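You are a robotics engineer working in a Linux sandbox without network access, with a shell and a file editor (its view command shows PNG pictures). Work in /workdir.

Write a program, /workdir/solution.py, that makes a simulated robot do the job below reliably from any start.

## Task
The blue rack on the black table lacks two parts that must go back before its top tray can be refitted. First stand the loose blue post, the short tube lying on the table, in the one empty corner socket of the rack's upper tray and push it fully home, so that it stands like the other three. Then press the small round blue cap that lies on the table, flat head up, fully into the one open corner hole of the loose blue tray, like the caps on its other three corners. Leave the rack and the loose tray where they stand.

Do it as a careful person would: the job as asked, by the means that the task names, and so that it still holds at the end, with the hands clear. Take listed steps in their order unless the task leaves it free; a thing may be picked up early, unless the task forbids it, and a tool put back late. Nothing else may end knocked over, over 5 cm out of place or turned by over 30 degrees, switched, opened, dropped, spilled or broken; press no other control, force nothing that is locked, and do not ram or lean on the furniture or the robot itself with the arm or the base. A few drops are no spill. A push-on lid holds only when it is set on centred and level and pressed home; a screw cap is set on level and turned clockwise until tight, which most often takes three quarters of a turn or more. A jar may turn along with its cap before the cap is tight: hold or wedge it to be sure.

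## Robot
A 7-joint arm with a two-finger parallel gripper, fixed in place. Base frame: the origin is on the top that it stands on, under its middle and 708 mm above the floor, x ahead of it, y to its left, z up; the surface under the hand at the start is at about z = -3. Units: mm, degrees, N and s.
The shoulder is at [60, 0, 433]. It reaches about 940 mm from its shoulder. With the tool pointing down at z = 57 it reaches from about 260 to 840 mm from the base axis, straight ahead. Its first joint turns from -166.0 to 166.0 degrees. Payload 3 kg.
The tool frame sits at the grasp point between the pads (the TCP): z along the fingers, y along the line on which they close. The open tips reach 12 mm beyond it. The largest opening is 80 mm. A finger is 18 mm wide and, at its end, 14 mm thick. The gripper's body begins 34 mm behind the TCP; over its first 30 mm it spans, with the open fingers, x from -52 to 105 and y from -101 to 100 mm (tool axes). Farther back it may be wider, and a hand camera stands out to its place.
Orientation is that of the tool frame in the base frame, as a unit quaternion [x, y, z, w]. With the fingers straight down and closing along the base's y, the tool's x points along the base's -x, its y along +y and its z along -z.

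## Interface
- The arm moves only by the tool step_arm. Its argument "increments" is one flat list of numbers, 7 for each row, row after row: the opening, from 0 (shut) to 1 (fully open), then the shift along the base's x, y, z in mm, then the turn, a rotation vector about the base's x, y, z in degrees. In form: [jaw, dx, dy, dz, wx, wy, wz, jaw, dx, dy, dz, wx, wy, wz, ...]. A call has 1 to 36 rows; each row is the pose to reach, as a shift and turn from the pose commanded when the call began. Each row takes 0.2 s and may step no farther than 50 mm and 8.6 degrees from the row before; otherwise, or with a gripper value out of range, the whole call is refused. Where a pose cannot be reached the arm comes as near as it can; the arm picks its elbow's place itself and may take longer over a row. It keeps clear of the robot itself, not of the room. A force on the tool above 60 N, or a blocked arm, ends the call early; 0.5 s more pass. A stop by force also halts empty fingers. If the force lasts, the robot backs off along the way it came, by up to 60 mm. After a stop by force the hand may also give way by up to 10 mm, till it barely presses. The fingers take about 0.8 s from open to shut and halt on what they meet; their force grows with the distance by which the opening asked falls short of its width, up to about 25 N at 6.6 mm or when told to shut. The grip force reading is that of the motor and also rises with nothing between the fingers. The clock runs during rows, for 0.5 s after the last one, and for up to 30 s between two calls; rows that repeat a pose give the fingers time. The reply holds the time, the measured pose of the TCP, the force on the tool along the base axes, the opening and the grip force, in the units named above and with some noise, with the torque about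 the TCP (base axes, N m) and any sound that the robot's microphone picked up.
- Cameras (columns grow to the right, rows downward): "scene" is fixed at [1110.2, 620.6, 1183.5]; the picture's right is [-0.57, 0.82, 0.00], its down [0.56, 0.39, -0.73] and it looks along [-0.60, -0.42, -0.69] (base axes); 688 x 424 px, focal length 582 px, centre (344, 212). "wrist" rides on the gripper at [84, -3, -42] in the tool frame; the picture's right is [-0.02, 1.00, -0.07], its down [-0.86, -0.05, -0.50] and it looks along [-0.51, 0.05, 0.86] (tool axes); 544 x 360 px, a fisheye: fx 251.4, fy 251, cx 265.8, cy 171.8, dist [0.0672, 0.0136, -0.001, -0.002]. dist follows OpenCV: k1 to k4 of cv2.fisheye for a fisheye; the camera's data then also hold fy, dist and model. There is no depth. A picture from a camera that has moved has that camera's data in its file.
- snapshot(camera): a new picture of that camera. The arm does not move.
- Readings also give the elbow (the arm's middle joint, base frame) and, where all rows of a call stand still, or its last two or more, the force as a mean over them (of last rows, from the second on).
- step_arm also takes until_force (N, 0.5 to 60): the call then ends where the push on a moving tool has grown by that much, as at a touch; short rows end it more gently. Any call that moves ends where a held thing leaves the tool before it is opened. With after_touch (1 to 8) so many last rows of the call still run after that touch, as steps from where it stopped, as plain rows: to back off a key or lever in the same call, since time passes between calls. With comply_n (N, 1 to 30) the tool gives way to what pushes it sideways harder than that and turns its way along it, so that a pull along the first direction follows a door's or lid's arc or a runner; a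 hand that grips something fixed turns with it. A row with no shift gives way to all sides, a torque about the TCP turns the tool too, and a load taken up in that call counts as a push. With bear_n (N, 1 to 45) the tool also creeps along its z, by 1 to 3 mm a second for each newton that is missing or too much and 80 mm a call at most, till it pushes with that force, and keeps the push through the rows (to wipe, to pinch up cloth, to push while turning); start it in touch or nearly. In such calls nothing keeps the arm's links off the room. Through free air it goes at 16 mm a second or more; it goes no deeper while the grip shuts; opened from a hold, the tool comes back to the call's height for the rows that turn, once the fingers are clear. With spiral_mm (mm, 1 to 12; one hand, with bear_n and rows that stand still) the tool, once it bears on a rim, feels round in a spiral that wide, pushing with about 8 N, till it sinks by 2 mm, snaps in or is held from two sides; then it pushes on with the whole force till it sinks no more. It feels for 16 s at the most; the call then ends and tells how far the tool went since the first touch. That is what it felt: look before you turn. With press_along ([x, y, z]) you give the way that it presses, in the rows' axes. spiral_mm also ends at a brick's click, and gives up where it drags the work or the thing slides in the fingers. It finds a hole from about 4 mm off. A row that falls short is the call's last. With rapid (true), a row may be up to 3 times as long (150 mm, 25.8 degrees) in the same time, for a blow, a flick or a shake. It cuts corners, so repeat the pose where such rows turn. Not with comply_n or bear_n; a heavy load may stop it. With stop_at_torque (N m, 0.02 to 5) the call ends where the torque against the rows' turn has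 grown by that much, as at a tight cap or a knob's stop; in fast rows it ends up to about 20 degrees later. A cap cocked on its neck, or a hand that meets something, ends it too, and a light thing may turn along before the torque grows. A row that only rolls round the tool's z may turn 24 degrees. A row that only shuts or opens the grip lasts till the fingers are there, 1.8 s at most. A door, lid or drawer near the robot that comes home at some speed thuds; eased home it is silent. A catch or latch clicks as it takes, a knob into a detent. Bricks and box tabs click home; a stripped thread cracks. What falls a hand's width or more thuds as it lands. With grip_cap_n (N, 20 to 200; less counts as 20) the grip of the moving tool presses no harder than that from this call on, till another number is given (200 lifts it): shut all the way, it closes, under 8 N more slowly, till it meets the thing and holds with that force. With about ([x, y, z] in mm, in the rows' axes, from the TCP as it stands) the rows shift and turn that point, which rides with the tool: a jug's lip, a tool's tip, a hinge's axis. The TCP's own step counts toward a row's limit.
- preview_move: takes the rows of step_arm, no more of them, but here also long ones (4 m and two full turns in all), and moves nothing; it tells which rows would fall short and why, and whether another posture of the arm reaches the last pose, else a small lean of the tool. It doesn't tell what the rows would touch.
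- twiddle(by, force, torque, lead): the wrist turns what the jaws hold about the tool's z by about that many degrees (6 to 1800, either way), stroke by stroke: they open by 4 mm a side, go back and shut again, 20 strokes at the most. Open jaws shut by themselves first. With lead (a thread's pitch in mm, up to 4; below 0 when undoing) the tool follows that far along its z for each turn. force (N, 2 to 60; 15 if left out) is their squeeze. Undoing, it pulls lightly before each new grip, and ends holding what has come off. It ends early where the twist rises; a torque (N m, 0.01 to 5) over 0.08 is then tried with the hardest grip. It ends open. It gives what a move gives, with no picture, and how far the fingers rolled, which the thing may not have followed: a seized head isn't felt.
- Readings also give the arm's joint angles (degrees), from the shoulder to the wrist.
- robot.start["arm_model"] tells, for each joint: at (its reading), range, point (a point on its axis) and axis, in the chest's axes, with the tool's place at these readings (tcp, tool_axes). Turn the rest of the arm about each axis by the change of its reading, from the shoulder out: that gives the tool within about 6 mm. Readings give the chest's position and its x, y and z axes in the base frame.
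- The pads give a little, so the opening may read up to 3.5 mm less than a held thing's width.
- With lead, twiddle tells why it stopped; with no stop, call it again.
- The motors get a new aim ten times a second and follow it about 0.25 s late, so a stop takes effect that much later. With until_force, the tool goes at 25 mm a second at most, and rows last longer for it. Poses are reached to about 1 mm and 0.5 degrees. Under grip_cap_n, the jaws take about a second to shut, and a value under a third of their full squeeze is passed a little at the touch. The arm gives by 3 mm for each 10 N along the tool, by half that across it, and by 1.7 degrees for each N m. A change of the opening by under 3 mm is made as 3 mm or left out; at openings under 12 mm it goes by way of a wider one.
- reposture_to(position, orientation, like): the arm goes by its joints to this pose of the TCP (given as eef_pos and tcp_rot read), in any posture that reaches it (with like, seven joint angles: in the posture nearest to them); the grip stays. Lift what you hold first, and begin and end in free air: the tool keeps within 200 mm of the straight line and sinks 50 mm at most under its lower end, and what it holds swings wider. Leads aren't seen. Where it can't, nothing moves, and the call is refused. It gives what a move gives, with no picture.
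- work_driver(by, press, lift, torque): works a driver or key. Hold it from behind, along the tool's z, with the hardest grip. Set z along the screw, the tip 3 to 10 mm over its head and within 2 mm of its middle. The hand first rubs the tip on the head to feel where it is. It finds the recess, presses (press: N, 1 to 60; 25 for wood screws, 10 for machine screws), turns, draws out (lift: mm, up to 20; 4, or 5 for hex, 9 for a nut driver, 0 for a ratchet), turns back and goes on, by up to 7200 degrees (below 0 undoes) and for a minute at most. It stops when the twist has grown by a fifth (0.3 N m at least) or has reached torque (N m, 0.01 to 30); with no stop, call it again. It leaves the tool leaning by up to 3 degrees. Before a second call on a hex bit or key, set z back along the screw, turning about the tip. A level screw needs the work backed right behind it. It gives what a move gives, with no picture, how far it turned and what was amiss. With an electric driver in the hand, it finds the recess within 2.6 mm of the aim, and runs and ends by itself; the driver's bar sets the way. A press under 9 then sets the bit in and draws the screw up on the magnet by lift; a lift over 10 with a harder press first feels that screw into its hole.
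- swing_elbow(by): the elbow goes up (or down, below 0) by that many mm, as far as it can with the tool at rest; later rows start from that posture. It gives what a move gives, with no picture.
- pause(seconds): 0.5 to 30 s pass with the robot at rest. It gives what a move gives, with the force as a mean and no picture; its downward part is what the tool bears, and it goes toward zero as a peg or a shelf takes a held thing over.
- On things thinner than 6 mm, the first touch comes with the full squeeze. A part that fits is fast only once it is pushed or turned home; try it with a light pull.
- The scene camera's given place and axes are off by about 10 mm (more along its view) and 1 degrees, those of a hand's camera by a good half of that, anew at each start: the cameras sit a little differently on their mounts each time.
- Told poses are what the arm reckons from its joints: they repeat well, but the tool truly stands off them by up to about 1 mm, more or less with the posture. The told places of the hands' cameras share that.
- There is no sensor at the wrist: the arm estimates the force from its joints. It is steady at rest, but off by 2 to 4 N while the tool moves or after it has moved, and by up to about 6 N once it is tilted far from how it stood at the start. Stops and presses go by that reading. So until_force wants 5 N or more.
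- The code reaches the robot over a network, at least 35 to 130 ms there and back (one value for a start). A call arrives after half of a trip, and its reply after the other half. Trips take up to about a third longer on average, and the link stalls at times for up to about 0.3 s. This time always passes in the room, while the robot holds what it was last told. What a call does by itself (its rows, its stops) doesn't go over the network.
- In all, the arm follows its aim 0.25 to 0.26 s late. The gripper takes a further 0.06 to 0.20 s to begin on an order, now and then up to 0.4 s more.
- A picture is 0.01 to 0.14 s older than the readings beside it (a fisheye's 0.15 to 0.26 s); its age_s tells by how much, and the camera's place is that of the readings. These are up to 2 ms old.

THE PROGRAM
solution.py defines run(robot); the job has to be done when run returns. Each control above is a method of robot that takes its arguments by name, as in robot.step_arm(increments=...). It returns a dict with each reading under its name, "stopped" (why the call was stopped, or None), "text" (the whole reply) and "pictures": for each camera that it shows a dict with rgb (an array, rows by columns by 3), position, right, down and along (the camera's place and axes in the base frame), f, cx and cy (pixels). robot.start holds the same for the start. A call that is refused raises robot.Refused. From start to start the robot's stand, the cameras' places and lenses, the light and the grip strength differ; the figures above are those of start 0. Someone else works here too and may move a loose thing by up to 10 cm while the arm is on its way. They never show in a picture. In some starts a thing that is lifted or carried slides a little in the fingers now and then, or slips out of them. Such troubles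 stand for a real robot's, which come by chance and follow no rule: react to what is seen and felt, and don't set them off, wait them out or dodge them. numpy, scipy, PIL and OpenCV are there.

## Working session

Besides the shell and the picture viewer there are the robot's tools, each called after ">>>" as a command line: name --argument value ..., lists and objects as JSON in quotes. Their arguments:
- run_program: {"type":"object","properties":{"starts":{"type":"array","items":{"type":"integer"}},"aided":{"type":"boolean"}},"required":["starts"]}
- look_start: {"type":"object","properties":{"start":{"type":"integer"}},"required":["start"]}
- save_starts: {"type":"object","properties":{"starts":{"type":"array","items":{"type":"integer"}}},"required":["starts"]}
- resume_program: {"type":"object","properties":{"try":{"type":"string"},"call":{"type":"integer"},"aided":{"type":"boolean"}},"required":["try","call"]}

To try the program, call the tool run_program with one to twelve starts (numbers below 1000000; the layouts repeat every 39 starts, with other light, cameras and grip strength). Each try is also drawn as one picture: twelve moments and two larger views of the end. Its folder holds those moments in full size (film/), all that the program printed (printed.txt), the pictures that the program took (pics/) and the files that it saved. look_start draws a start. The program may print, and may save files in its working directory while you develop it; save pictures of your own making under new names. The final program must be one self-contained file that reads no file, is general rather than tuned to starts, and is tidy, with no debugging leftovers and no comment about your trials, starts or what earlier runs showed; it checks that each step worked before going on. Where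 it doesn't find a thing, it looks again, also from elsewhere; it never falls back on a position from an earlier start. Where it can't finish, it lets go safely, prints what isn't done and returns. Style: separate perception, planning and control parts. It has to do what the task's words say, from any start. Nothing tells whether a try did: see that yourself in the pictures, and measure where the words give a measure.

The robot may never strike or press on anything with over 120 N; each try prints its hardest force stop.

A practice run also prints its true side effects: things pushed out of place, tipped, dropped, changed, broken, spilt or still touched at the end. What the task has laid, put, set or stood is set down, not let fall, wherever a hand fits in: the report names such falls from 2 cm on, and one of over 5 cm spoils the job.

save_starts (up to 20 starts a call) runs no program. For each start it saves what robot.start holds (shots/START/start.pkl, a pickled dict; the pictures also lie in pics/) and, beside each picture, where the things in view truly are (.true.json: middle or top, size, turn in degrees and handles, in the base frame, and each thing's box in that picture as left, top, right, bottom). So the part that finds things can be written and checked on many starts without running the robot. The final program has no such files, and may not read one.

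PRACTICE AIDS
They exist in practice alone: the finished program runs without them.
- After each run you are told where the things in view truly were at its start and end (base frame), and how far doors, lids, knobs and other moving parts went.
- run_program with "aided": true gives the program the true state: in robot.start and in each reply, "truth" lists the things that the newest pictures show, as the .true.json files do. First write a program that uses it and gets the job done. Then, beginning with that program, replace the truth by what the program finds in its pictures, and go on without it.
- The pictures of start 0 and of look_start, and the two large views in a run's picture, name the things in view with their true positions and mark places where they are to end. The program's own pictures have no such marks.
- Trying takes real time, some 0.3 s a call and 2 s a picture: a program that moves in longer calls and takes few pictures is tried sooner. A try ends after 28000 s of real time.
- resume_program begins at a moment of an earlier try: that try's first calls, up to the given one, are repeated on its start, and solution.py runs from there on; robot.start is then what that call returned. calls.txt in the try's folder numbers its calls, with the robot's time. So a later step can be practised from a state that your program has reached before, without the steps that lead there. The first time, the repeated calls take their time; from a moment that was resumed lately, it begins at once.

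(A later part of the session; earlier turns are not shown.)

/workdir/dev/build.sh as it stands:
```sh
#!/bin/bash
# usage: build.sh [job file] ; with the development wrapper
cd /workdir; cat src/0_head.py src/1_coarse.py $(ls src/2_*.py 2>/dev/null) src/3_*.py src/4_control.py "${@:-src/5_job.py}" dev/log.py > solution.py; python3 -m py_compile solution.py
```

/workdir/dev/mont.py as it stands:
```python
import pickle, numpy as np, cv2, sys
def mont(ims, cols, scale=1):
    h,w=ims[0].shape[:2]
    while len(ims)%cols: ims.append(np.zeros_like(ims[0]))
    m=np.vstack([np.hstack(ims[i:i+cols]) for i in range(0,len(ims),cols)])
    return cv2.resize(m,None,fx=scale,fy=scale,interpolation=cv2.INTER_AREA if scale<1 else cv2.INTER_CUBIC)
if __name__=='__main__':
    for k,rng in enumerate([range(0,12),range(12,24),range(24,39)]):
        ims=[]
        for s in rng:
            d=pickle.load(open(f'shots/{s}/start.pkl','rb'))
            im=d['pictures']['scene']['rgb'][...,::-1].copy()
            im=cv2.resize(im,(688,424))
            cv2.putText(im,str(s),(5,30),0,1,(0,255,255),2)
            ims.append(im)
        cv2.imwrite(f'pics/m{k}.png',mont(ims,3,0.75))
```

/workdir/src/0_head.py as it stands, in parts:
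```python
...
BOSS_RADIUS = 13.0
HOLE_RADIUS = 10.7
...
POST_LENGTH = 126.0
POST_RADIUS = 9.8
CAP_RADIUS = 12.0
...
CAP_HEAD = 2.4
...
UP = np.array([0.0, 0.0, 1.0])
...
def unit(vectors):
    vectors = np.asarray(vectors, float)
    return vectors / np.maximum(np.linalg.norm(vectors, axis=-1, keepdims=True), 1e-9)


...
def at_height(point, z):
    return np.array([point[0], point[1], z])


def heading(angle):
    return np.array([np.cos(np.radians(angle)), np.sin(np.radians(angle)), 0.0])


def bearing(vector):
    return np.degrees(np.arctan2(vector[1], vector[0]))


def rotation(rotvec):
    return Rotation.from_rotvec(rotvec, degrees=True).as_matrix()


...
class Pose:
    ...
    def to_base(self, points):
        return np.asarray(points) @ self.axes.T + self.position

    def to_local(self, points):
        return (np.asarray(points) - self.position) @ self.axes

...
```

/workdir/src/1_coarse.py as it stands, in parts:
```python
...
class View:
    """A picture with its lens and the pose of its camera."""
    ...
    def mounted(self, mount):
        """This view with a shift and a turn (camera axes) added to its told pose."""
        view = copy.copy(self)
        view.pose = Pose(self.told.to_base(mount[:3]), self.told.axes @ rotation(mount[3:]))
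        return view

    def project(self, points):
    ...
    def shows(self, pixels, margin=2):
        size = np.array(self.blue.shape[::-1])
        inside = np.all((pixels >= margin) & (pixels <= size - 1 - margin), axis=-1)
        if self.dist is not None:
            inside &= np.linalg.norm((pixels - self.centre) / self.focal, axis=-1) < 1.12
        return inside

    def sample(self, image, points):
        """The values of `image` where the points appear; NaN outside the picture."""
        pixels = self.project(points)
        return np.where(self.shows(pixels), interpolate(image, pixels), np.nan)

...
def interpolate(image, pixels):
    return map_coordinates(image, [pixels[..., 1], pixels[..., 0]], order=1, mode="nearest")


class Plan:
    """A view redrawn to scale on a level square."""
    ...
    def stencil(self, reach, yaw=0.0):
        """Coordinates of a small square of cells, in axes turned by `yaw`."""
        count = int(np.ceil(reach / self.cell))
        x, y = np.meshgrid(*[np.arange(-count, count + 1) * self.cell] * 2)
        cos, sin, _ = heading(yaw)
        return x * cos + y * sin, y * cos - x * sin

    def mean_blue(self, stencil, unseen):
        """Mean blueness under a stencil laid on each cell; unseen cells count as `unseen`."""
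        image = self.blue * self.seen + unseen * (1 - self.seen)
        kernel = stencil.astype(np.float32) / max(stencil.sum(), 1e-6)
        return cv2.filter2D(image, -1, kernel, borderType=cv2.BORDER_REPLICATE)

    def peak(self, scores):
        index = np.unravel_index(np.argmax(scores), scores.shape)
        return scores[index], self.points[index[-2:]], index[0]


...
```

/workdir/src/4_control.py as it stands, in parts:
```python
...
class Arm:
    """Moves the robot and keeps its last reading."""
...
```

View /workdir/pics/v.png

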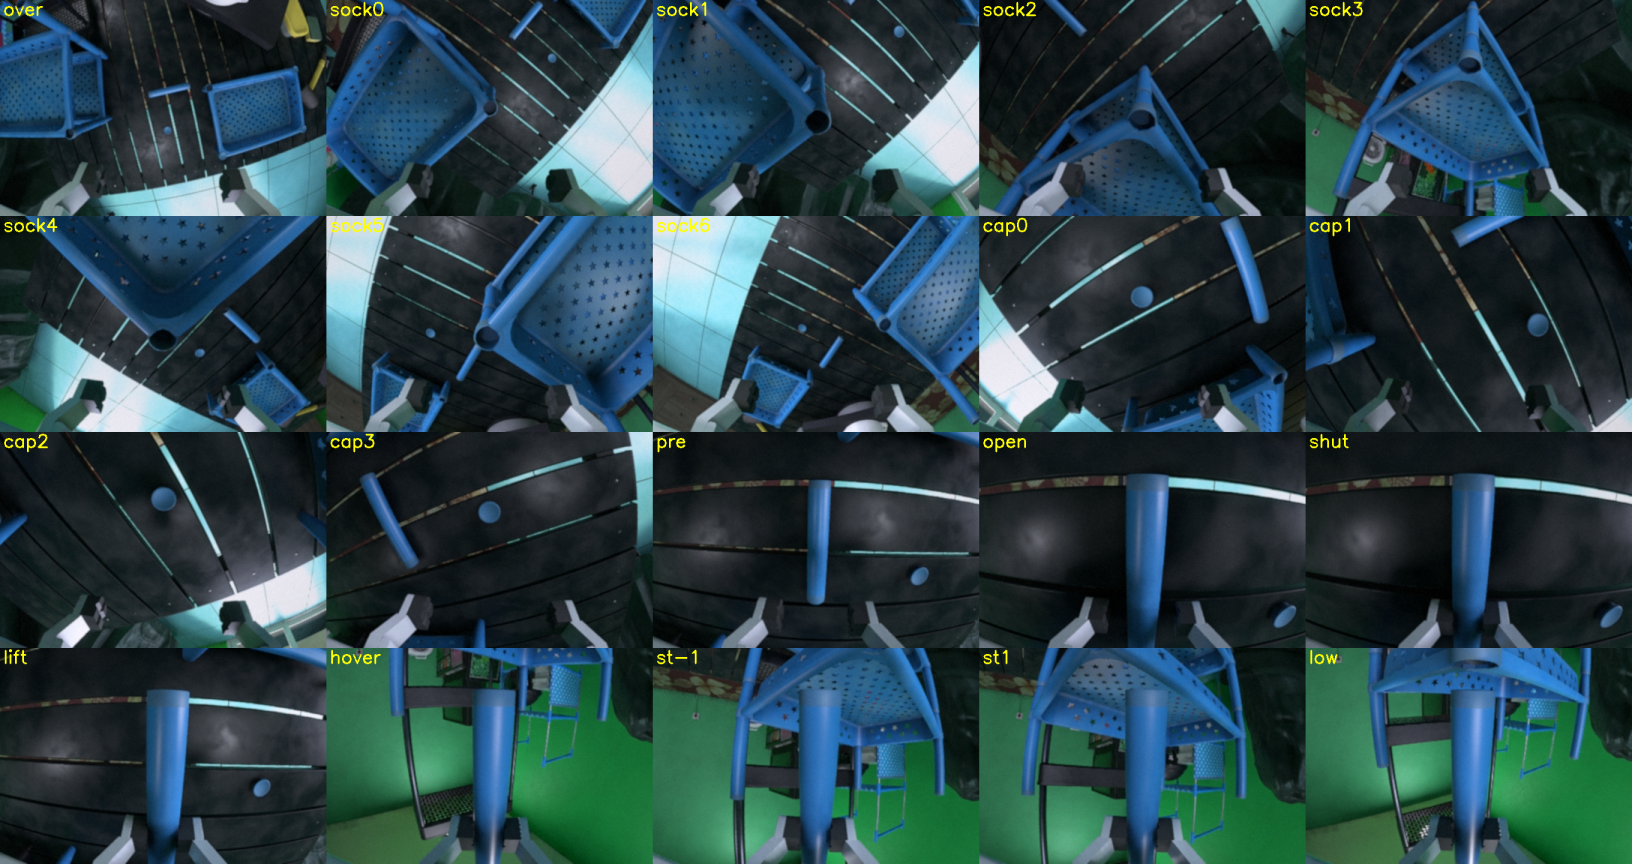

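```bash
cd /workdir; cat > dev/e5.py <<'E'
def run(robot):
    arm=Arm.__new__(Arm); arm.robot=robot; arm.opening=0; arm.reading=robot.pause(seconds=.5)
    P=arm.pose; q0=arm.joints; quat=Rotation.from_matrix(P.axes).as_quat().tolist()
    like=np.array([-57.2,-33,7.5,148.6,13.7,76.6,34])
    for z,lk in ((431,like),(431,None),(431,q0),(330,.7*like+.3*q0),(250,.5*like+.5*q0),(160,q0)):
        try:
            kw={} if lk is None else dict(like=list(map(float,lk)))
            arm.reading=robot.reposture_to(position=[297.,-224.,float(z)],orientation=quat,**kw)
            print(z,lk,'ok',arm.joints,arm.reading['text'].split(']]')[-1])
            arm.reading=robot.reposture_to(position=P.position.tolist(),orientation=quat,like=q0.tolist())
        except robot.Refused as e: print(z,lk,e)
E
dev/build.sh dev/e5.py
```

```text
(no output)
```

>>> resume_program --try "runs/010_start28" --call 52

```text
start 28: the program ran to its end; ended at 86 s after 11 calls; force stops 0; side effects: blue post5 is still touched; picture: runs/011_start28/film.png
truly, at the start (base frame, mm): blue middle tray middle [216.0, -541.0, 194.0], turned 171.0 degrees; blue top tray middle [418.0, 52.0, 26.0], turned 180.0 degrees; long black post middle [55.0, -696.0, 480.0], turned -177.0 degrees; blue post middle [95.0, -673.0, 278.0], turned 171.0 degrees; long black post middle [-99.0, -705.0, 480.0], turned -177.0 degrees; black middle tray middle [-31.0, -553.0, 304.0], turned -177.0 degrees; blue post middle [288.0, -705.0, 278.0], turned 171.0 degrees; long black post middle [37.0, -401.0, 480.0], turned -177.0 degrees; short black post middle [55.0, -696.0, 163.0], turned -177.0 degrees; blue post middle [144.0, -377.0, 278.0], turned 171.0 degrees; long black post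 middle [-117.0, -410.0, 480.0], turned -177.0 degrees; short black post middle [-99.0, -705.0, 163.0], turned -177.0 degrees; blue post middle [288.0, -705.0, 110.0], turned 171.0 degrees; short black post middle [37.0, -401.0, 163.0], turned -177.0 degrees; blue post middle [144.0, -377.0, 110.0], turned 171.0 degrees; blue bottom tray middle [216.0, -541.0, 26.0], turned 171.0 degrees
truly, at the end (base frame, mm): blue middle tray middle [213.0, -541.0, 194.0], turned 171.0 degrees; blue top tray middle [418.0, 52.0, 26.0], turned 180.0 degrees; blue post middle [297.0, -204.0, 79.0], turned 180.0 degrees; blue corner cap middle [417.0, -238.0, -4.0], turned 180.0 degrees; blue post middle [332.0, -407.0, 110.0], turned 171.0 degrees; blue corner cap middle [516.0, -98.0, 58.0], turned 180.0 degrees; blue post middle [138.0, -378.0, 278.0], turned 171.0 degrees; blue bottom tray middle [213.0, -541.0, 26.0], turned 171.0 degrees; blue corner cap middle [321.0, 203.0, 58.0], turned 180.0 degrees
431 [-57.2 -33.    7.5 148.6  13.7  76.6  34. ] it found no way there; nothing moved
431 None ok [  52.3   74.2 -123.9  142.7   51.2  111.1   -7.8] 
431 [-51.9  23.7   8.9 155.5  32.2  13.6  14.4] it found no way there; nothing moved
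330 [-55.6 -16.    7.9 150.7  19.2  57.7  28.1] ok [-49.9 -24.1   1.9 157.9  12.8  58.6  33.6] 
250 [-54.5  -4.7   8.2 152.1  23.   45.1  24.2] ok [-52.1 -12.    5.7 161.6  17.2  42.7  29.3] 
160 [-51.9  23.7   8.9 155.5  32.2  13.6  14.4] ok [-36.4   6.8  -7.4 160.2  27.1  26.3  20.6]
```

```bash
cd /workdir; cat > src/2_fine.py <<'E'
# --------------------------------------------------------------------------
# Perception: exact outlines
#
# A shape gives points on its outline as seen from an eye, with the outline's
# tangents and outward directions there, and a copy of itself changed by a few
# numbers. Its edges are looked for across that outline and then fitted.
# --------------------------------------------------------------------------

def ring_directions(first, second, angles):
    angles = np.radians(angles)[:, None]
    return (np.cos(angles) * first + np.sin(angles) * second,
            np.cos(angles) * second - np.sin(angles) * first)


@dataclass
class Hole:
    """A corner hole's mouth. Only its outer arc is round: the rims cut into the rest."""
    centre: np.ndarray
    outward: float
    radius: float = HOLE_RADIUS

    def outline(self, eye):
        out, along = ring_directions(heading(self.outward), heading(self.outward + 90),
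                                     np.linspace(-100, 100, 31))
        return self.centre + self.radius * out, along, out

    def changed(self, by):
        return replace(self, centre=self.centre + by[:3], radius=self.radius + by[3])

    @staticmethod
    def edge_strength(slope, blue_slope, rough):
        return slope[1] + slope[2]


@dataclass
class Cap:
    """The cap's head, by the middle of its top."""
    centre: np.ndarray
    radius: float = CAP_RADIUS

    def outline(self, eye):
        out, along = ring_directions(heading(0), heading(90), np.arange(0, 360, 10))
        points = self.centre + self.radius * out
        near_side = np.sum((eye - points) * out, axis=1) > 0
        return points - np.outer(np.where(near_side, CAP_HEAD, CAP_HEAD / 3), UP), along, out

    def changed(self, by):
        return replace(self, centre=self.centre + by[:3], radius=self.radius + by[3])

    @staticmethod
    def edge_strength(slope, blue_slope, rough):
        return -100 * blue_slope if rough else np.linalg.norm(slope, axis=0)


@dataclass
class Post:
    """A post, by the middle of its foot and the direction to its head."""
    foot: np.ndarray
    axis: np.ndarray
    radius: float = POST_RADIUS
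    shown: float = POST_LENGTH

    @property
    def centre(self):
        return self.foot + self.axis * POST_LENGTH / 2

    @property
    def head(self):
        return self.foot + self.axis * POST_LENGTH

    def reversed(self):
        return replace(self, foot=self.head, axis=-self.axis)

    def outline(self, eye):
        offset = eye - self.foot
        height = offset @ self.axis
        offset = offset - height * self.axis
        front = unit(offset)
        side = np.cross(self.axis, front)
        graze = np.degrees(np.arccos(min(self.radius / np.linalg.norm(offset), 1.0)))
        stations = self.foot + np.outer(np.linspace(3, self.shown - 3, 24), self.axis)
        parts = [(stations + self.radius * out, self.axis, out)
                 for out in ring_directions(front, side, [-graze, graze])[0]]
        ends = [(self.foot, -self.axis, height < 0), (self.head, self.axis, height > POST_LENGTH)]
        for end, facing, open_to_eye in ends[:1 if self.shown < POST_LENGTH else 2]:
            out, along = ring_directions(front, side, np.linspace(-50, 50, 9) + 180 * open_to_eye)
            parts.append((end + self.radius * out, along, facing))
        return [np.vstack(arrays) for arrays in zip(*(np.broadcast_arrays(*p) for p in parts))]

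    def changed(self, by):
        return replace(self, foot=self.foot + by[:3], radius=self.radius + by[3],
                       axis=unit(self.axis + by[4:] / POST_LENGTH))

    edge_strength = staticmethod(Cap.edge_strength)


class Edges:
    """The strongest edge across each point of a shape's outline, within `reach` pixels."""

    def __init__(self, view, shape, reach):
        self.view, self.eye = view, view.eye
        points, along, out = shape.outline(self.eye)
        pixels = view.project(points)
        normals = unit(view.project(points + 0.1 * along) - pixels)[:, ::-1] * [1, -1]
        leaving = view.project(points + 0.1 * out) - pixels
        self.normals = normals * np.where(np.sum(normals * leaving, axis=1) < 0, -1, 1)[:, None]
        offsets = np.arange(-reach - 2, reach + 2.01, 0.125)
        lines = pixels[:, None] + offsets[:, None] * self.normals[:, None]
        profiles = np.array([interpolate(image, lines)
                             for image in (*cv2.split(view.rgb), view.blue)])
        slopes = 8 * gaussian_filter1d(profiles, 6.0, order=1, axis=-1, mode="nearest")
        strength = shape.edge_strength(slopes[:3], slopes[3], reach > 3)[:, 16:-16]
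        best = strength.argmax(axis=1)
        self.pixels = lines[np.arange(len(best)), best + 16]
        self.found = ((best > 0) & (best < strength.shape[1] - 1) & (strength.max(axis=1) > 2.5)
                      & view.shows(self.pixels))

    def errors(self, shape, view=None):
        """How many pixels a shape's outline lies from the edges that were found."""
        pixels = (view or self.view).project(shape.outline(self.eye)[0])
        return np.sum((pixels - self.pixels) * self.normals, axis=1)[self.found]

    def agreement(self, shape):
        """The share of the outline that lies on an edge."""
        return np.sum(abs(self.errors(shape)) < 0.8) / len(self.found)


def soften(errors, scale):
    """Errors whose squares grow only slowly beyond `scale`, so that stray edges count little."""
    return np.sign(errors) * np.sqrt(np.log1p((errors / scale) ** 2))


def track(view, shape, freedom, reaches=(6, 2.5, 2)):
    """Fit a shape to one picture; the rows of `freedom` are the likely changes of its numbers."""
    freedom = np.asarray(freedom, float)
    amounts = np.zeros(len(freedom))
    for reach in reaches:
        edges = Edges(view, shape.changed(amounts @ freedom), reach)
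        for scale in (reach / 2, max(reach / 8, 0.4)):
            amounts = least_squares(lambda x: np.concatenate(
                [soften(edges.errors(shape.changed(x @ freedom)), scale), x]), amounts, ftol=1e-4).x
    return shape.changed(amounts @ freedom), edges


def calibrate(sightings, shape):
    """The hand camera's true mount and a shape's place, from its edges in several views."""
    spread = np.array([5.0, 5.0, 5.0, 0.5, 0.5, 0.5])

    def residuals(x):
        errors = [edges.errors(shape.changed(x[6:]), edges.view.mounted(x[:6]))
                  for edges in sightings]
        return np.concatenate([soften(np.concatenate(errors), 2.0) / 2, x[:6] / spread, x[9:]])

    x = least_squares(residuals, np.zeros(10)).x
    return x[:6], shape.changed(x[6:])


def spot_hole(view, guess, reach):
    """The likeness and place of the best dark, blue-rimmed disc near a guess."""
    plan = Plan(view, guess.centre, reach + 20.0, 0.7)
    light = np.log(np.nan_to_num(view.sample(view.rgb[..., 1:].sum(axis=2), plan.points)) + 30)
    x, y = plan.stencil(BOSS_RADIUS)
    radius, sector = np.hypot(x, y), np.floor(np.arctan2(y, x) / np.pi * 4) % 8

    def mean(stencil):
        return cv2.filter2D(light, -1, stencil / stencil.sum())

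    rim = (radius > HOLE_RADIUS) & (radius < BOSS_RADIUS)
    mouth = (radius > HOLE_RADIUS - 5) & (radius < HOLE_RADIUS - 1.5)
    steps = np.array([mean(rim & (sector == k)) - mean(mouth & (sector == k)) for k in range(8)])
    likeness = np.sort(steps, axis=0)[:4].mean(axis=0) * (plan.mean_blue(rim, -5.0) > 0.2)
    likeness[np.linalg.norm(plan.points - guess.centre, axis=-1) > reach] = 0
    score, centre, _ = plan.peak(likeness)
    return score, replace(guess, centre=centre)


E
cat > dev/common.py <<'E'
import sys,pickle,json,time,glob,os,numpy as np
sys.path.insert(0,'/workdir/dev')
from mont import mont
for f in sorted(glob.glob('/workdir/src/[0-5]*.py')): exec(compile(open(f).read(),f,'exec'))
np.set_printoptions(suppress=True,precision=2,linewidth=200)
FIXED=('blue middle tray','blue top tray','blue post','long black post','black middle tray','blue corner cap')
def rough(T):
    t=[t for t in T if t['name']=='blue top tray'][0]; r=[t for t in T if t['name']=='blue middle tray'][0]
    d=np.array(r['centre'])-t['centre']
    return np.array([*t['centre'][:2],t['centre'][2]-35,bearing(d)-bearing([200,594])])
def wpose(x): return Pose(x[:3],rotation(UP*x[3]))
def nominal():
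    if os.path.exists('/workdir/dev/nom.pkl'): return pickle.load(open('/workdir/dev/nom.pkl','rb'))
    obs={}
    for p in glob.glob('/workdir/shots/*'):
        s=int(p.split('/')[-1])%39
        for c in('scene','wrist'): obs.setdefault(s,[]).extend(json.load(open(f'{p}/pics/000_{c}.true.json'))['things'])
    X={s:rough(T) for s,T in obs.items()}; pts=[]; O=[]
    for s,T in obs.items():
        for c in {tuple(t['centre']) for t in T if t['name'] in FIXED}:
            l=wpose(X[s]).to_local(c); k=[i for i,q in enumerate(pts) if np.linalg.norm(q-l)<12]
            if not k: pts.append(l); k=[len(pts)-1]
            O.append((s,k[0],np.array(c)))
    pts=np.array(pts)
    for it in range(5):
        for k in range(len(pts)): pts[k]=np.mean([wpose(X[s]).to_local(c) for s,j,c in O if j==k],axis=0)
        for s in X: X[s]=least_squares(lambda x:np.concatenate([wpose(x).to_base(pts[j])-c for t,j,c in O if t==s]),X[s]).x
    pickle.dump((X,pts),open('/workdir/dev/nom.pkl','wb')); return X,pts
NX,NP=nominal()
def near(l): return NP[np.argmin(np.linalg.norm(NP-l,axis=1))]
def truth(s):
    x=NX[s%39]; W=wpose(x); tb=x[2]+near([0,0,35])[2]-35
    return dict(yaw=x[3],table=tb,sock=at_height(W.to_base(near([79,462,119])),tb+238),cap=at_height(W.to_base(near([0,290,5])),tb+10.4),
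      post=W.to_base(near([120,257,10])),hole=at_height(W.to_base(near([-98,150,67])+near([98,-150,67])-near([-98,-150,67])),tb+70),W=W)
def load(run):
    S=pickle.load(open(run+'/shots.pkl','rb'))
    for s in S:
        s['pic']=list(s['reply']['pictures'].values())[0]; s['view']=View(s['pic']); s['tool']=Pose(np.array(s['last']['eef_pos']),Rotation.from_quat(s['last']['tcp_rot']).as_matrix())
    return S,truth(int(run.split('start')[-1].strip('/')))
def draw(view,shape,edges=None,size=200,pad=10):
    px=view.project(shape.outline(view.eye)[0]); c=(px.max(0)+px.min(0))/2; r=(px.max(0)-px.min(0)).max()/2*1.25+pad; k=size/(2*r)
    M=np.array([[k,0,size/2-k*c[0]],[0,k,size/2-k*c[1]]]); im=cv2.warpAffine(np.ascontiguousarray(view.rgb[...,::-1]),M,(size,size),flags=cv2.INTER_CUBIC)
    im=np.clip(im*255/max(np.percentile(im,99),80),0,255).astype(np.uint8)
    for p in px: cv2.circle(im,tuple(((M@[*p,1])*8).astype(int).tolist()),6,(0,0,255),-1,cv2.LINE_AA,3)
    if edges:
        for p in edges.pixels[edges.found]: cv2.circle(im,tuple(((M@[*p,1])*8).astype(int).tolist()),3,(0,255,255),-1,cv2.LINE_AA,3)
    return im
E
cat > dev/t2.py <<'E'
exec(open('/workdir/dev/common.py').read())
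print(near([79,462,119]),near([0,290,5]),near([120,257,10]),near([-98,150,67]),near([0,0,35]),near([200,594,200]),near([272,430,287]))
ims=[]
for run in sorted(glob.glob('runs/010*')):
    S,T=load(run); print(run)
    for kind in('sock','cap'):
        E=[];o=''
        for s in S:
            if not s['tag'].startswith(kind): continue
            v=s['view']; sc=0
            if kind=='sock': sc,h=spot_hole(v,Hole(T['sock'],T['yaw']-144.3),20); h,e=track(v,h,np.diag([3,3,0,.3]),(3,2))
            else: h,e=track(v,Cap(T['cap']),np.diag([9,9,0,.3]),(16,6,2.5,2))
            E.append(e); o+=f' [{sc:.2f} {e.agreement(h):.2f} r{h.radius:.2f}]'; ims.append(draw(v,h,e,140))
        m,h=calibrate(E,h); print(o); print('  mount',m,'err',h.centre-T[kind],'r',round(h.radius,2),'rms',np.array([np.sqrt(np.mean(e.errors(h,e.view.mounted(m))**2)) for e in E]))
cv2.imwrite('pics/v.png',mont(ims,11))
E
python3 dev/t2.py
```

```text
[ 79.39 461.37 119.01] [  0.09 290.09   5.08] [119.96 257.02   9.91] [-98.03 149.94  67.22] [ 0.01 -0.   34.99] [199.97 594.01 202.99] [272.95 430.4  287.01]
runs/010_start13
 [0.26 0.94 r10.02] [0.86 0.97 r10.57] [0.54 0.94 r10.62] [0.54 0.94 r10.44] [0.58 0.94 r10.65] [0.40 1.00 r10.40] [0.38 1.00 r10.12]
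  mount [ 4.13  3.43  3.1   0.06 -0.04 -0.07] err [0.47 0.1  1.26] r 10.17 rms [0.67 0.36 0.5  0.4  0.49 0.55 0.32]
 [0.00 1.00 r11.85] [0.00 1.00 r12.11] [0.00 0.92 r11.73] [0.00 1.00 r11.87]
  mount [ 3.71  2.    3.82 -0.07  0.07 -0.05] err [ 0.82 -0.16  0.78] r 11.63 rms [0.21 0.35 0.44 0.22]
runs/010_start17
 [0.04 0.58 r10.52] [0.82 0.65 r10.13] [0.27 0.94 r10.05] [0.35 0.94 r10.01] [0.54 0.94 r10.32] [0.28 0.94 r9.94] [0.23 1.00 r9.72]
  mount [ 3.12 -0.62 -1.73 -0.07  0.15  0.09] err [-0.09  0.33  2.02] r 9.86 rms [0.22 0.47 0.34 0.27 0.52 0.25 0.35]
 [0.00 1.00 r11.63] [0.00 0.94 r11.79] [0.00 0.97 r11.72] [0.00 1.00 r11.64]
  mount [ 3.16 -1.15 -2.53  0.03  0.1   0.02] err [-0.58  0.01  0.89] r 11.75 rms [0.14 0.36 0.31 0.18]
runs/010_start21
 [0.30 0.74 r10.24] [0.68 0.71 r10.09] [0.48 0.58 r10.23] [0.49 0.97 r9.99] [0.58 0.87 r9.96] [0.36 0.71 r10.02] [0.42 1.00 r9.66]
  mount [-1.26  0.5  -4.52  0.31 -0.06 -0.25] err [0.06 0.42 1.67] r 9.99 rms [0.55 0.97 0.33 0.52 0.49 1.03 0.34]
 [0.00 1.00 r11.56] [0.00 1.00 r11.48] [0.00 1.00 r11.51] [0.00 1.00 r11.61]
  mount [-1.76 -2.27 -3.79  0.02 -0.01 -0.05] err [-0.17  0.59 -0.94] r 11.78 rms [0.25 0.26 0.36 0.25]
runs/010_start28
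 [0.28 0.94 r9.72] [0.71 0.94 r9.84] [0.48 0.97 r9.92] [0.52 0.97 r10.04] [0.52 0.94 r10.04] [0.37 0.94 r9.88] [0.46 1.00 r9.92]
  mount [-5.81  1.16 -4.44  0.25 -0.03 -0.29] err [0.25 0.41 1.08] r 9.99 rms [0.49 0.28 0.33 0.45 0.39 0.77 0.35]
 [0.00 1.00 r11.57] [0.00 1.00 r11.30] [0.00 1.00 r11.35] [0.00 1.00 r11.55]
  mount [-6.22 -0.98 -3.34  0.02 -0.07 -0.02] err [ 0.3   0.84 -0.32] r 11.59 rms [0.31 0.35 0.4  0.29]
```

View /workdir/pics/v.png

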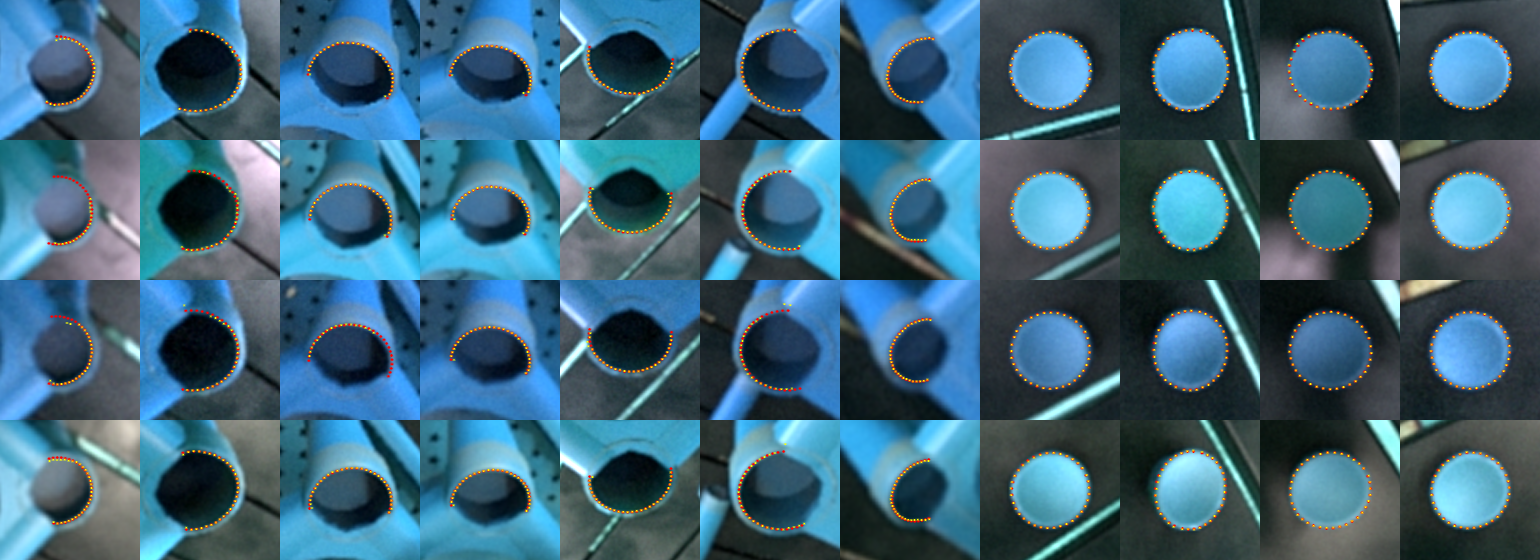

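```bash
cd /workdir && ls . src dev runs && cat src/0_head.py src/1_coarse.py
```

```text
.:
__pycache__
dev
pics
runs
shots
solution.py
src
start0

dev:
build.sh
common.py
e1.py
e2.py
e3.py
e4.py
e5.py
kin.py
lib0.py
log.py
mont.py
nom.pkl
t1.py
t2.py
tr.py
view.py

runs:
003_start0
004_start0
005_start0
006_start0
007_start0
008_start0
010_start13
010_start17
010_start21
010_start28
011_start28

src:
0_head.py
1_coarse.py
2_fine.py
3_plan.py
4_control.py
"""Refit the blue rack's missing post and the loose tray's missing cap.

Perception finds the parts in pictures, planning chooses grasps and arm
postures, control moves the arm, and the job ties them together and checks
each step. Units are mm, degrees and N, in the robot's base frame.
"""
import copy
from dataclasses import dataclass, replace

import cv2
import numpy as np
from scipy.ndimage import gaussian_filter1d, map_coordinates
from scipy.optimize import least_squares, minimize
from scipy.spatial.transform import Rotation

# The parts.
CORNERS = np.array([[98.0, 150.0], [-98.0, 150.0], [-98.0, -150.0], [98.0, -150.0]])
TRAY_HEIGHT = 70.0
RACK_HEIGHT = 238.0
BOSS_RADIUS = 13.0
HOLE_RADIUS = 10.7
SOCKET_DEPTH = 14.0
POST_LENGTH = 126.0
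POST_RADIUS = 9.8
CAP_RADIUS = 12.0
CAP_HEIGHT = 10.4
CAP_HEAD = 2.4

# The robot and its table.
TABLE_GUESS = -3.0
TIP_REACH = 12.0
FINGER_HALF_WIDTH = 9.0
MAX_GAP = 80.0

UP = np.array([0.0, 0.0, 1.0])


class Setback(Exception):
    """A step did not work; the job may look again and repeat it."""


# --------------------------------------------------------------------------
# Geometry
# --------------------------------------------------------------------------

def unit(vectors):
    vectors = np.asarray(vectors, float)
    return vectors / np.maximum(np.linalg.norm(vectors, axis=-1, keepdims=True), 1e-9)


def level(vector):
    return np.asarray(vector, float) * [1.0, 1.0, 0.0]


def at_height(point, z):
    return np.array([point[0], point[1], z])


def heading(angle):
    return np.array([np.cos(np.radians(angle)), np.sin(np.radians(angle)), 0.0])


def bearing(vector):
    return np.degrees(np.arctan2(vector[1], vector[0]))


def rotation(rotvec):
    return Rotation.from_rotvec(rotvec, degrees=True).as_matrix()


def rotvec(matrix):
    return Rotation.from_matrix(matrix).as_rotvec(degrees=True)


def angle_between(a, b):
    return np.degrees(np.arccos(np.clip(unit(a) @ unit(b), -1.0, 1.0)))


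def hand_axes(side, lean=0.0):
    """Tool axes, fingers down, camera toward the bearing `side` and raised by `lean`."""
    across = heading(side - 90.0)
    return rotation(across * lean) @ np.column_stack([heading(side), across, -UP])


@dataclass
class Pose:
    position: np.ndarray
    axes: np.ndarray

    def to_base(self, points):
        return np.asarray(points) @ self.axes.T + self.position

    def to_local(self, points):
        return (np.asarray(points) - self.position) @ self.axes

    def shifted(self, shift):
        return Pose(self.position + shift, self.axes)


# --------------------------------------------------------------------------
# Perception: cameras
# --------------------------------------------------------------------------

def blueness(rgb):
    """How much each pixel looks like the blue plastic, from 0 to 1."""
    red, green, blue = cv2.split(cv2.GaussianBlur(rgb, (0, 0), 0.7))
    hue = (blue - red) / (np.maximum(green - red, 0) + 4)
    strength = (blue - red) / (blue + red + 60) * np.clip((hue - 0.6) / 0.3, 0, 1)
    typical = max(np.percentile(strength, 98), 0.3)
    return np.clip((strength / typical - 0.25) / 0.4, 0, 1).astype(np.float32)


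class View:
    """A picture with its lens and the pose of its camera."""

    def __init__(self, picture):
        self.rgb = np.asarray(picture["rgb"], np.float32)
        self.blue = blueness(self.rgb)
        self.focal = np.array([picture["f"], picture.get("fy", picture["f"])])
        self.centre = np.array([picture["cx"], picture["cy"]])
        self.dist = picture["dist"] if picture.get("model") == "fisheye" else None
        axes = np.column_stack([picture["right"], picture["down"], picture["along"]])
        self.told = self.pose = Pose(np.asarray(picture["position"], float), axes)

    @property
    def eye(self):
        return self.pose.position

    def mounted(self, mount):
        """This view with a shift and a turn (camera axes) added to its told pose."""
        view = copy.copy(self)
        view.pose = Pose(self.told.to_base(mount[:3]), self.told.axes @ rotation(mount[3:]))
        return view

    def project(self, points):
        local = self.pose.to_local(points)
        if self.dist is None:
            scale = 1.0 / np.maximum(local[..., 2], 1.0)
        else:
            aside = np.maximum(np.hypot(local[..., 0], local[..., 1]), 1e-9)
            angle = np.minimum(np.arctan2(aside, local[..., 2]), 1.5)
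            scale = angle * np.polyval([*self.dist[::-1], 1.0], angle ** 2) / aside
        return local[..., :2] * scale[..., None] * self.focal + self.centre

    def shows(self, pixels, margin=2):
        size = np.array(self.blue.shape[::-1])
        inside = np.all((pixels >= margin) & (pixels <= size - 1 - margin), axis=-1)
        if self.dist is not None:
            inside &= np.linalg.norm((pixels - self.centre) / self.focal, axis=-1) < 1.12
        return inside

    def sample(self, image, points):
        """The values of `image` where the points appear; NaN outside the picture."""
        pixels = self.project(points)
        return np.where(self.shows(pixels), interpolate(image, pixels), np.nan)

    def cast(self, points, z):
        """Where the sight lines through the points meet the height z."""
        sight = np.asarray(points) - self.eye
        return self.eye + sight * (z - self.eye[2]) / np.minimum(sight[..., 2:], -1.0)


def interpolate(image, pixels):
    return map_coordinates(image, [pixels[..., 1], pixels[..., 0]], order=1, mode="nearest")


class Plan:
    """A view redrawn to scale on a level square."""

    def __init__(self, view, middle, reach, cell):
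        steps = np.arange(-reach, reach + cell / 2, cell)
        x, y = np.meshgrid(steps, steps)
        self.view, self.cell, self.z = view, cell, middle[2]
        self.points = np.dstack([x, y, np.zeros_like(x)]) + middle
        blue = view.sample(view.blue, self.points)
        self.seen = np.isfinite(blue).astype(np.float32)
        self.blue = np.nan_to_num(blue).astype(np.float32)

    def without_pale(self):
        """Count glare and the white arm, which may both hide blue, as hardly seen."""
        pale = self.view.sample(self.view.rgb.min(axis=2), self.points) > 95
        self.seen[pale & (self.blue < 0.7)] = 0.1
        return self

    def silhouette(self, solids):
        """The cells that some convex solids (point sets) hide from the camera."""
        mask = np.zeros(self.blue.shape, np.uint8)
        for solid in solids:
            cells = (self.view.cast(solid, self.z) - self.points[0, 0])[:, :2] / self.cell
            hull = cv2.convexHull(np.round(cells * 16).astype(np.int32))
            cv2.fillConvexPoly(mask, hull, 255, cv2.LINE_AA, 4)
        return mask.astype(np.float32) / 255

    def stencil(self, reach, yaw=0.0):
        """Coordinates of a small square of cells, in axes turned by `yaw`."""
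        count = int(np.ceil(reach / self.cell))
        x, y = np.meshgrid(*[np.arange(-count, count + 1) * self.cell] * 2)
        cos, sin, _ = heading(yaw)
        return x * cos + y * sin, y * cos - x * sin

    def mean_blue(self, stencil, unseen):
        """Mean blueness under a stencil laid on each cell; unseen cells count as `unseen`."""
        image = self.blue * self.seen + unseen * (1 - self.seen)
        kernel = stencil.astype(np.float32) / max(stencil.sum(), 1e-6)
        return cv2.filter2D(image, -1, kernel, borderType=cv2.BORDER_REPLICATE)

    def peak(self, scores):
        index = np.unravel_index(np.argmax(scores), scores.shape)
        return scores[index], self.points[index[-2:]], index[0]


# --------------------------------------------------------------------------
# Perception: the rack and the loose tray
# --------------------------------------------------------------------------

@dataclass
class Shelf:
    """The loose tray or the rack: the middle of its top rim, its turn and its height."""
    top: np.ndarray
    yaw: float
    height: float

    @property
    def frame(self):
        return Pose(self.top, rotation(UP * self.yaw))

    def corners(self, inset=0.0, drop=0.0):
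        flat = CORNERS - np.sign(CORNERS) * inset
        return self.frame.to_base(np.column_stack([flat, np.full(4, -drop)]))

    def outward(self, corner):
        """The bearing in which a corner points."""
        return self.yaw + bearing(np.sign(CORNERS[corner]))

    def solids(self):
        drops = (0.0, RACK_HEIGHT - TRAY_HEIGHT) if self.height > TRAY_HEIGHT else (0.0,)
        basins = [np.vstack([self.corners(-6, drop), self.corners(10, drop + 50)])
                  for drop in drops]
        return basins + [column(corner, -self.height, 9.0) for corner in self.corners()]


def column(end, rise, radius):
    ring = end + radius * np.array([heading(angle) for angle in range(0, 360, 45)])
    return np.vstack([ring, ring + UP * rise])


def outline_weights(plan, shelf):
    """Weights for a shelf's silhouette and for the band around it."""
    mask = plan.silhouette(shelf.solids())
    band = mask - cv2.GaussianBlur(mask, (0, 0), 14.0 / plan.cell)
    return 0.1 * mask + np.maximum(band, 0), np.maximum(-band, 0)


def outline_score(plan, shelf):
    """How blue a shelf's silhouette is, less how blue the band around it is."""
    def mean(weights):
        seen = weights * plan.seen
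        doubt = 0.2 * (weights.sum() - seen.sum()) + 1e-3
        return ((seen * plan.blue).sum() + 0.5 * doubt) / (seen.sum() + doubt)

    inside, around = outline_weights(plan, shelf)
    return mean(inside) - mean(around)


def fit_shelf(view, guess, cell):
    """Shift and turn a guess until its silhouette fits; returns the score and the shelf."""
    plan = Plan(view, guess.top, 450.0, cell).without_pale()

    def moved(change):
        return replace(guess, top=guess.top + level(change), yaw=guess.yaw + change[2] / 3)

    best = minimize(lambda change: -outline_score(plan, moved(change)), np.zeros(3),
                    method="Nelder-Mead",
                    options={"initial_simplex": np.vstack([np.zeros(3), 25 * np.eye(3)]),
                             "xatol": cell / 6, "fatol": 1e-3, "maxfev": 120})
    return -best.fun, moved(best.x)


def search_shelf(view, near, height, radius):
    """The score and pose of the best shelf of any turn whose top lies around `near`."""
    plan = Plan(view, near, 450.0 + radius, 10.0).without_pale()
    yaws = np.arange(0.0, 180.0, 10.0)
    scores = []
    for yaw in yaws:
        inside, around = outline_weights(plan, Shelf(near, yaw, height))
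        scores.append(plan.mean_blue(inside, 0.6) - plan.mean_blue(around, 0.4))
    too_far = np.linalg.norm(plan.points - near, axis=-1) > radius
    _, top, turn = plan.peak(np.array(scores) - too_far)
    return fit_shelf(view, Shelf(top, yaws[turn], height), 7.0)


def shelf_candidates(view, table, height):
    """Scored matches for a shelf of that height within the arm's reach."""
    spots = [np.array([x, y, table + height])
             for x in range(0, 900, 280) for y in range(-700, 701, 280)]
    return [search_shelf(view, spot, height, 200.0) for spot in spots
            if np.hypot(*spot[:2]) < 950 and view.shows(view.project(spot), margin=-100)]


def find_shelves(view, table):
    """The rack and the loose tray that best explain a picture, or None."""
    trays = shelf_candidates(view, table, TRAY_HEIGHT)
    pairs = [(rack_score + tray_score, rack, tray)
             for rack_score, rack in shelf_candidates(view, table, RACK_HEIGHT)
             for tray_score, tray in trays
             if min(rack_score, tray_score) > 0.52 and stand_apart(view, rack, tray)]
    if not pairs:
        return None
    _, rack, tray = max(pairs, key=lambda pair: pair[0])
    return fit_shelf(view, rack, 3.0)[1], fit_shelf(view, tray, 3.0)[1]


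def stand_apart(view, rack, tray):
    """False where both matches lie on the same blue patch."""
    tiers = view.cast([rack.top, at_height(rack.top, tray.top[2])], tray.top[2])
    return np.linalg.norm(tiers - tray.top, axis=1).min() > 2 * CORNERS[0, 0]
```

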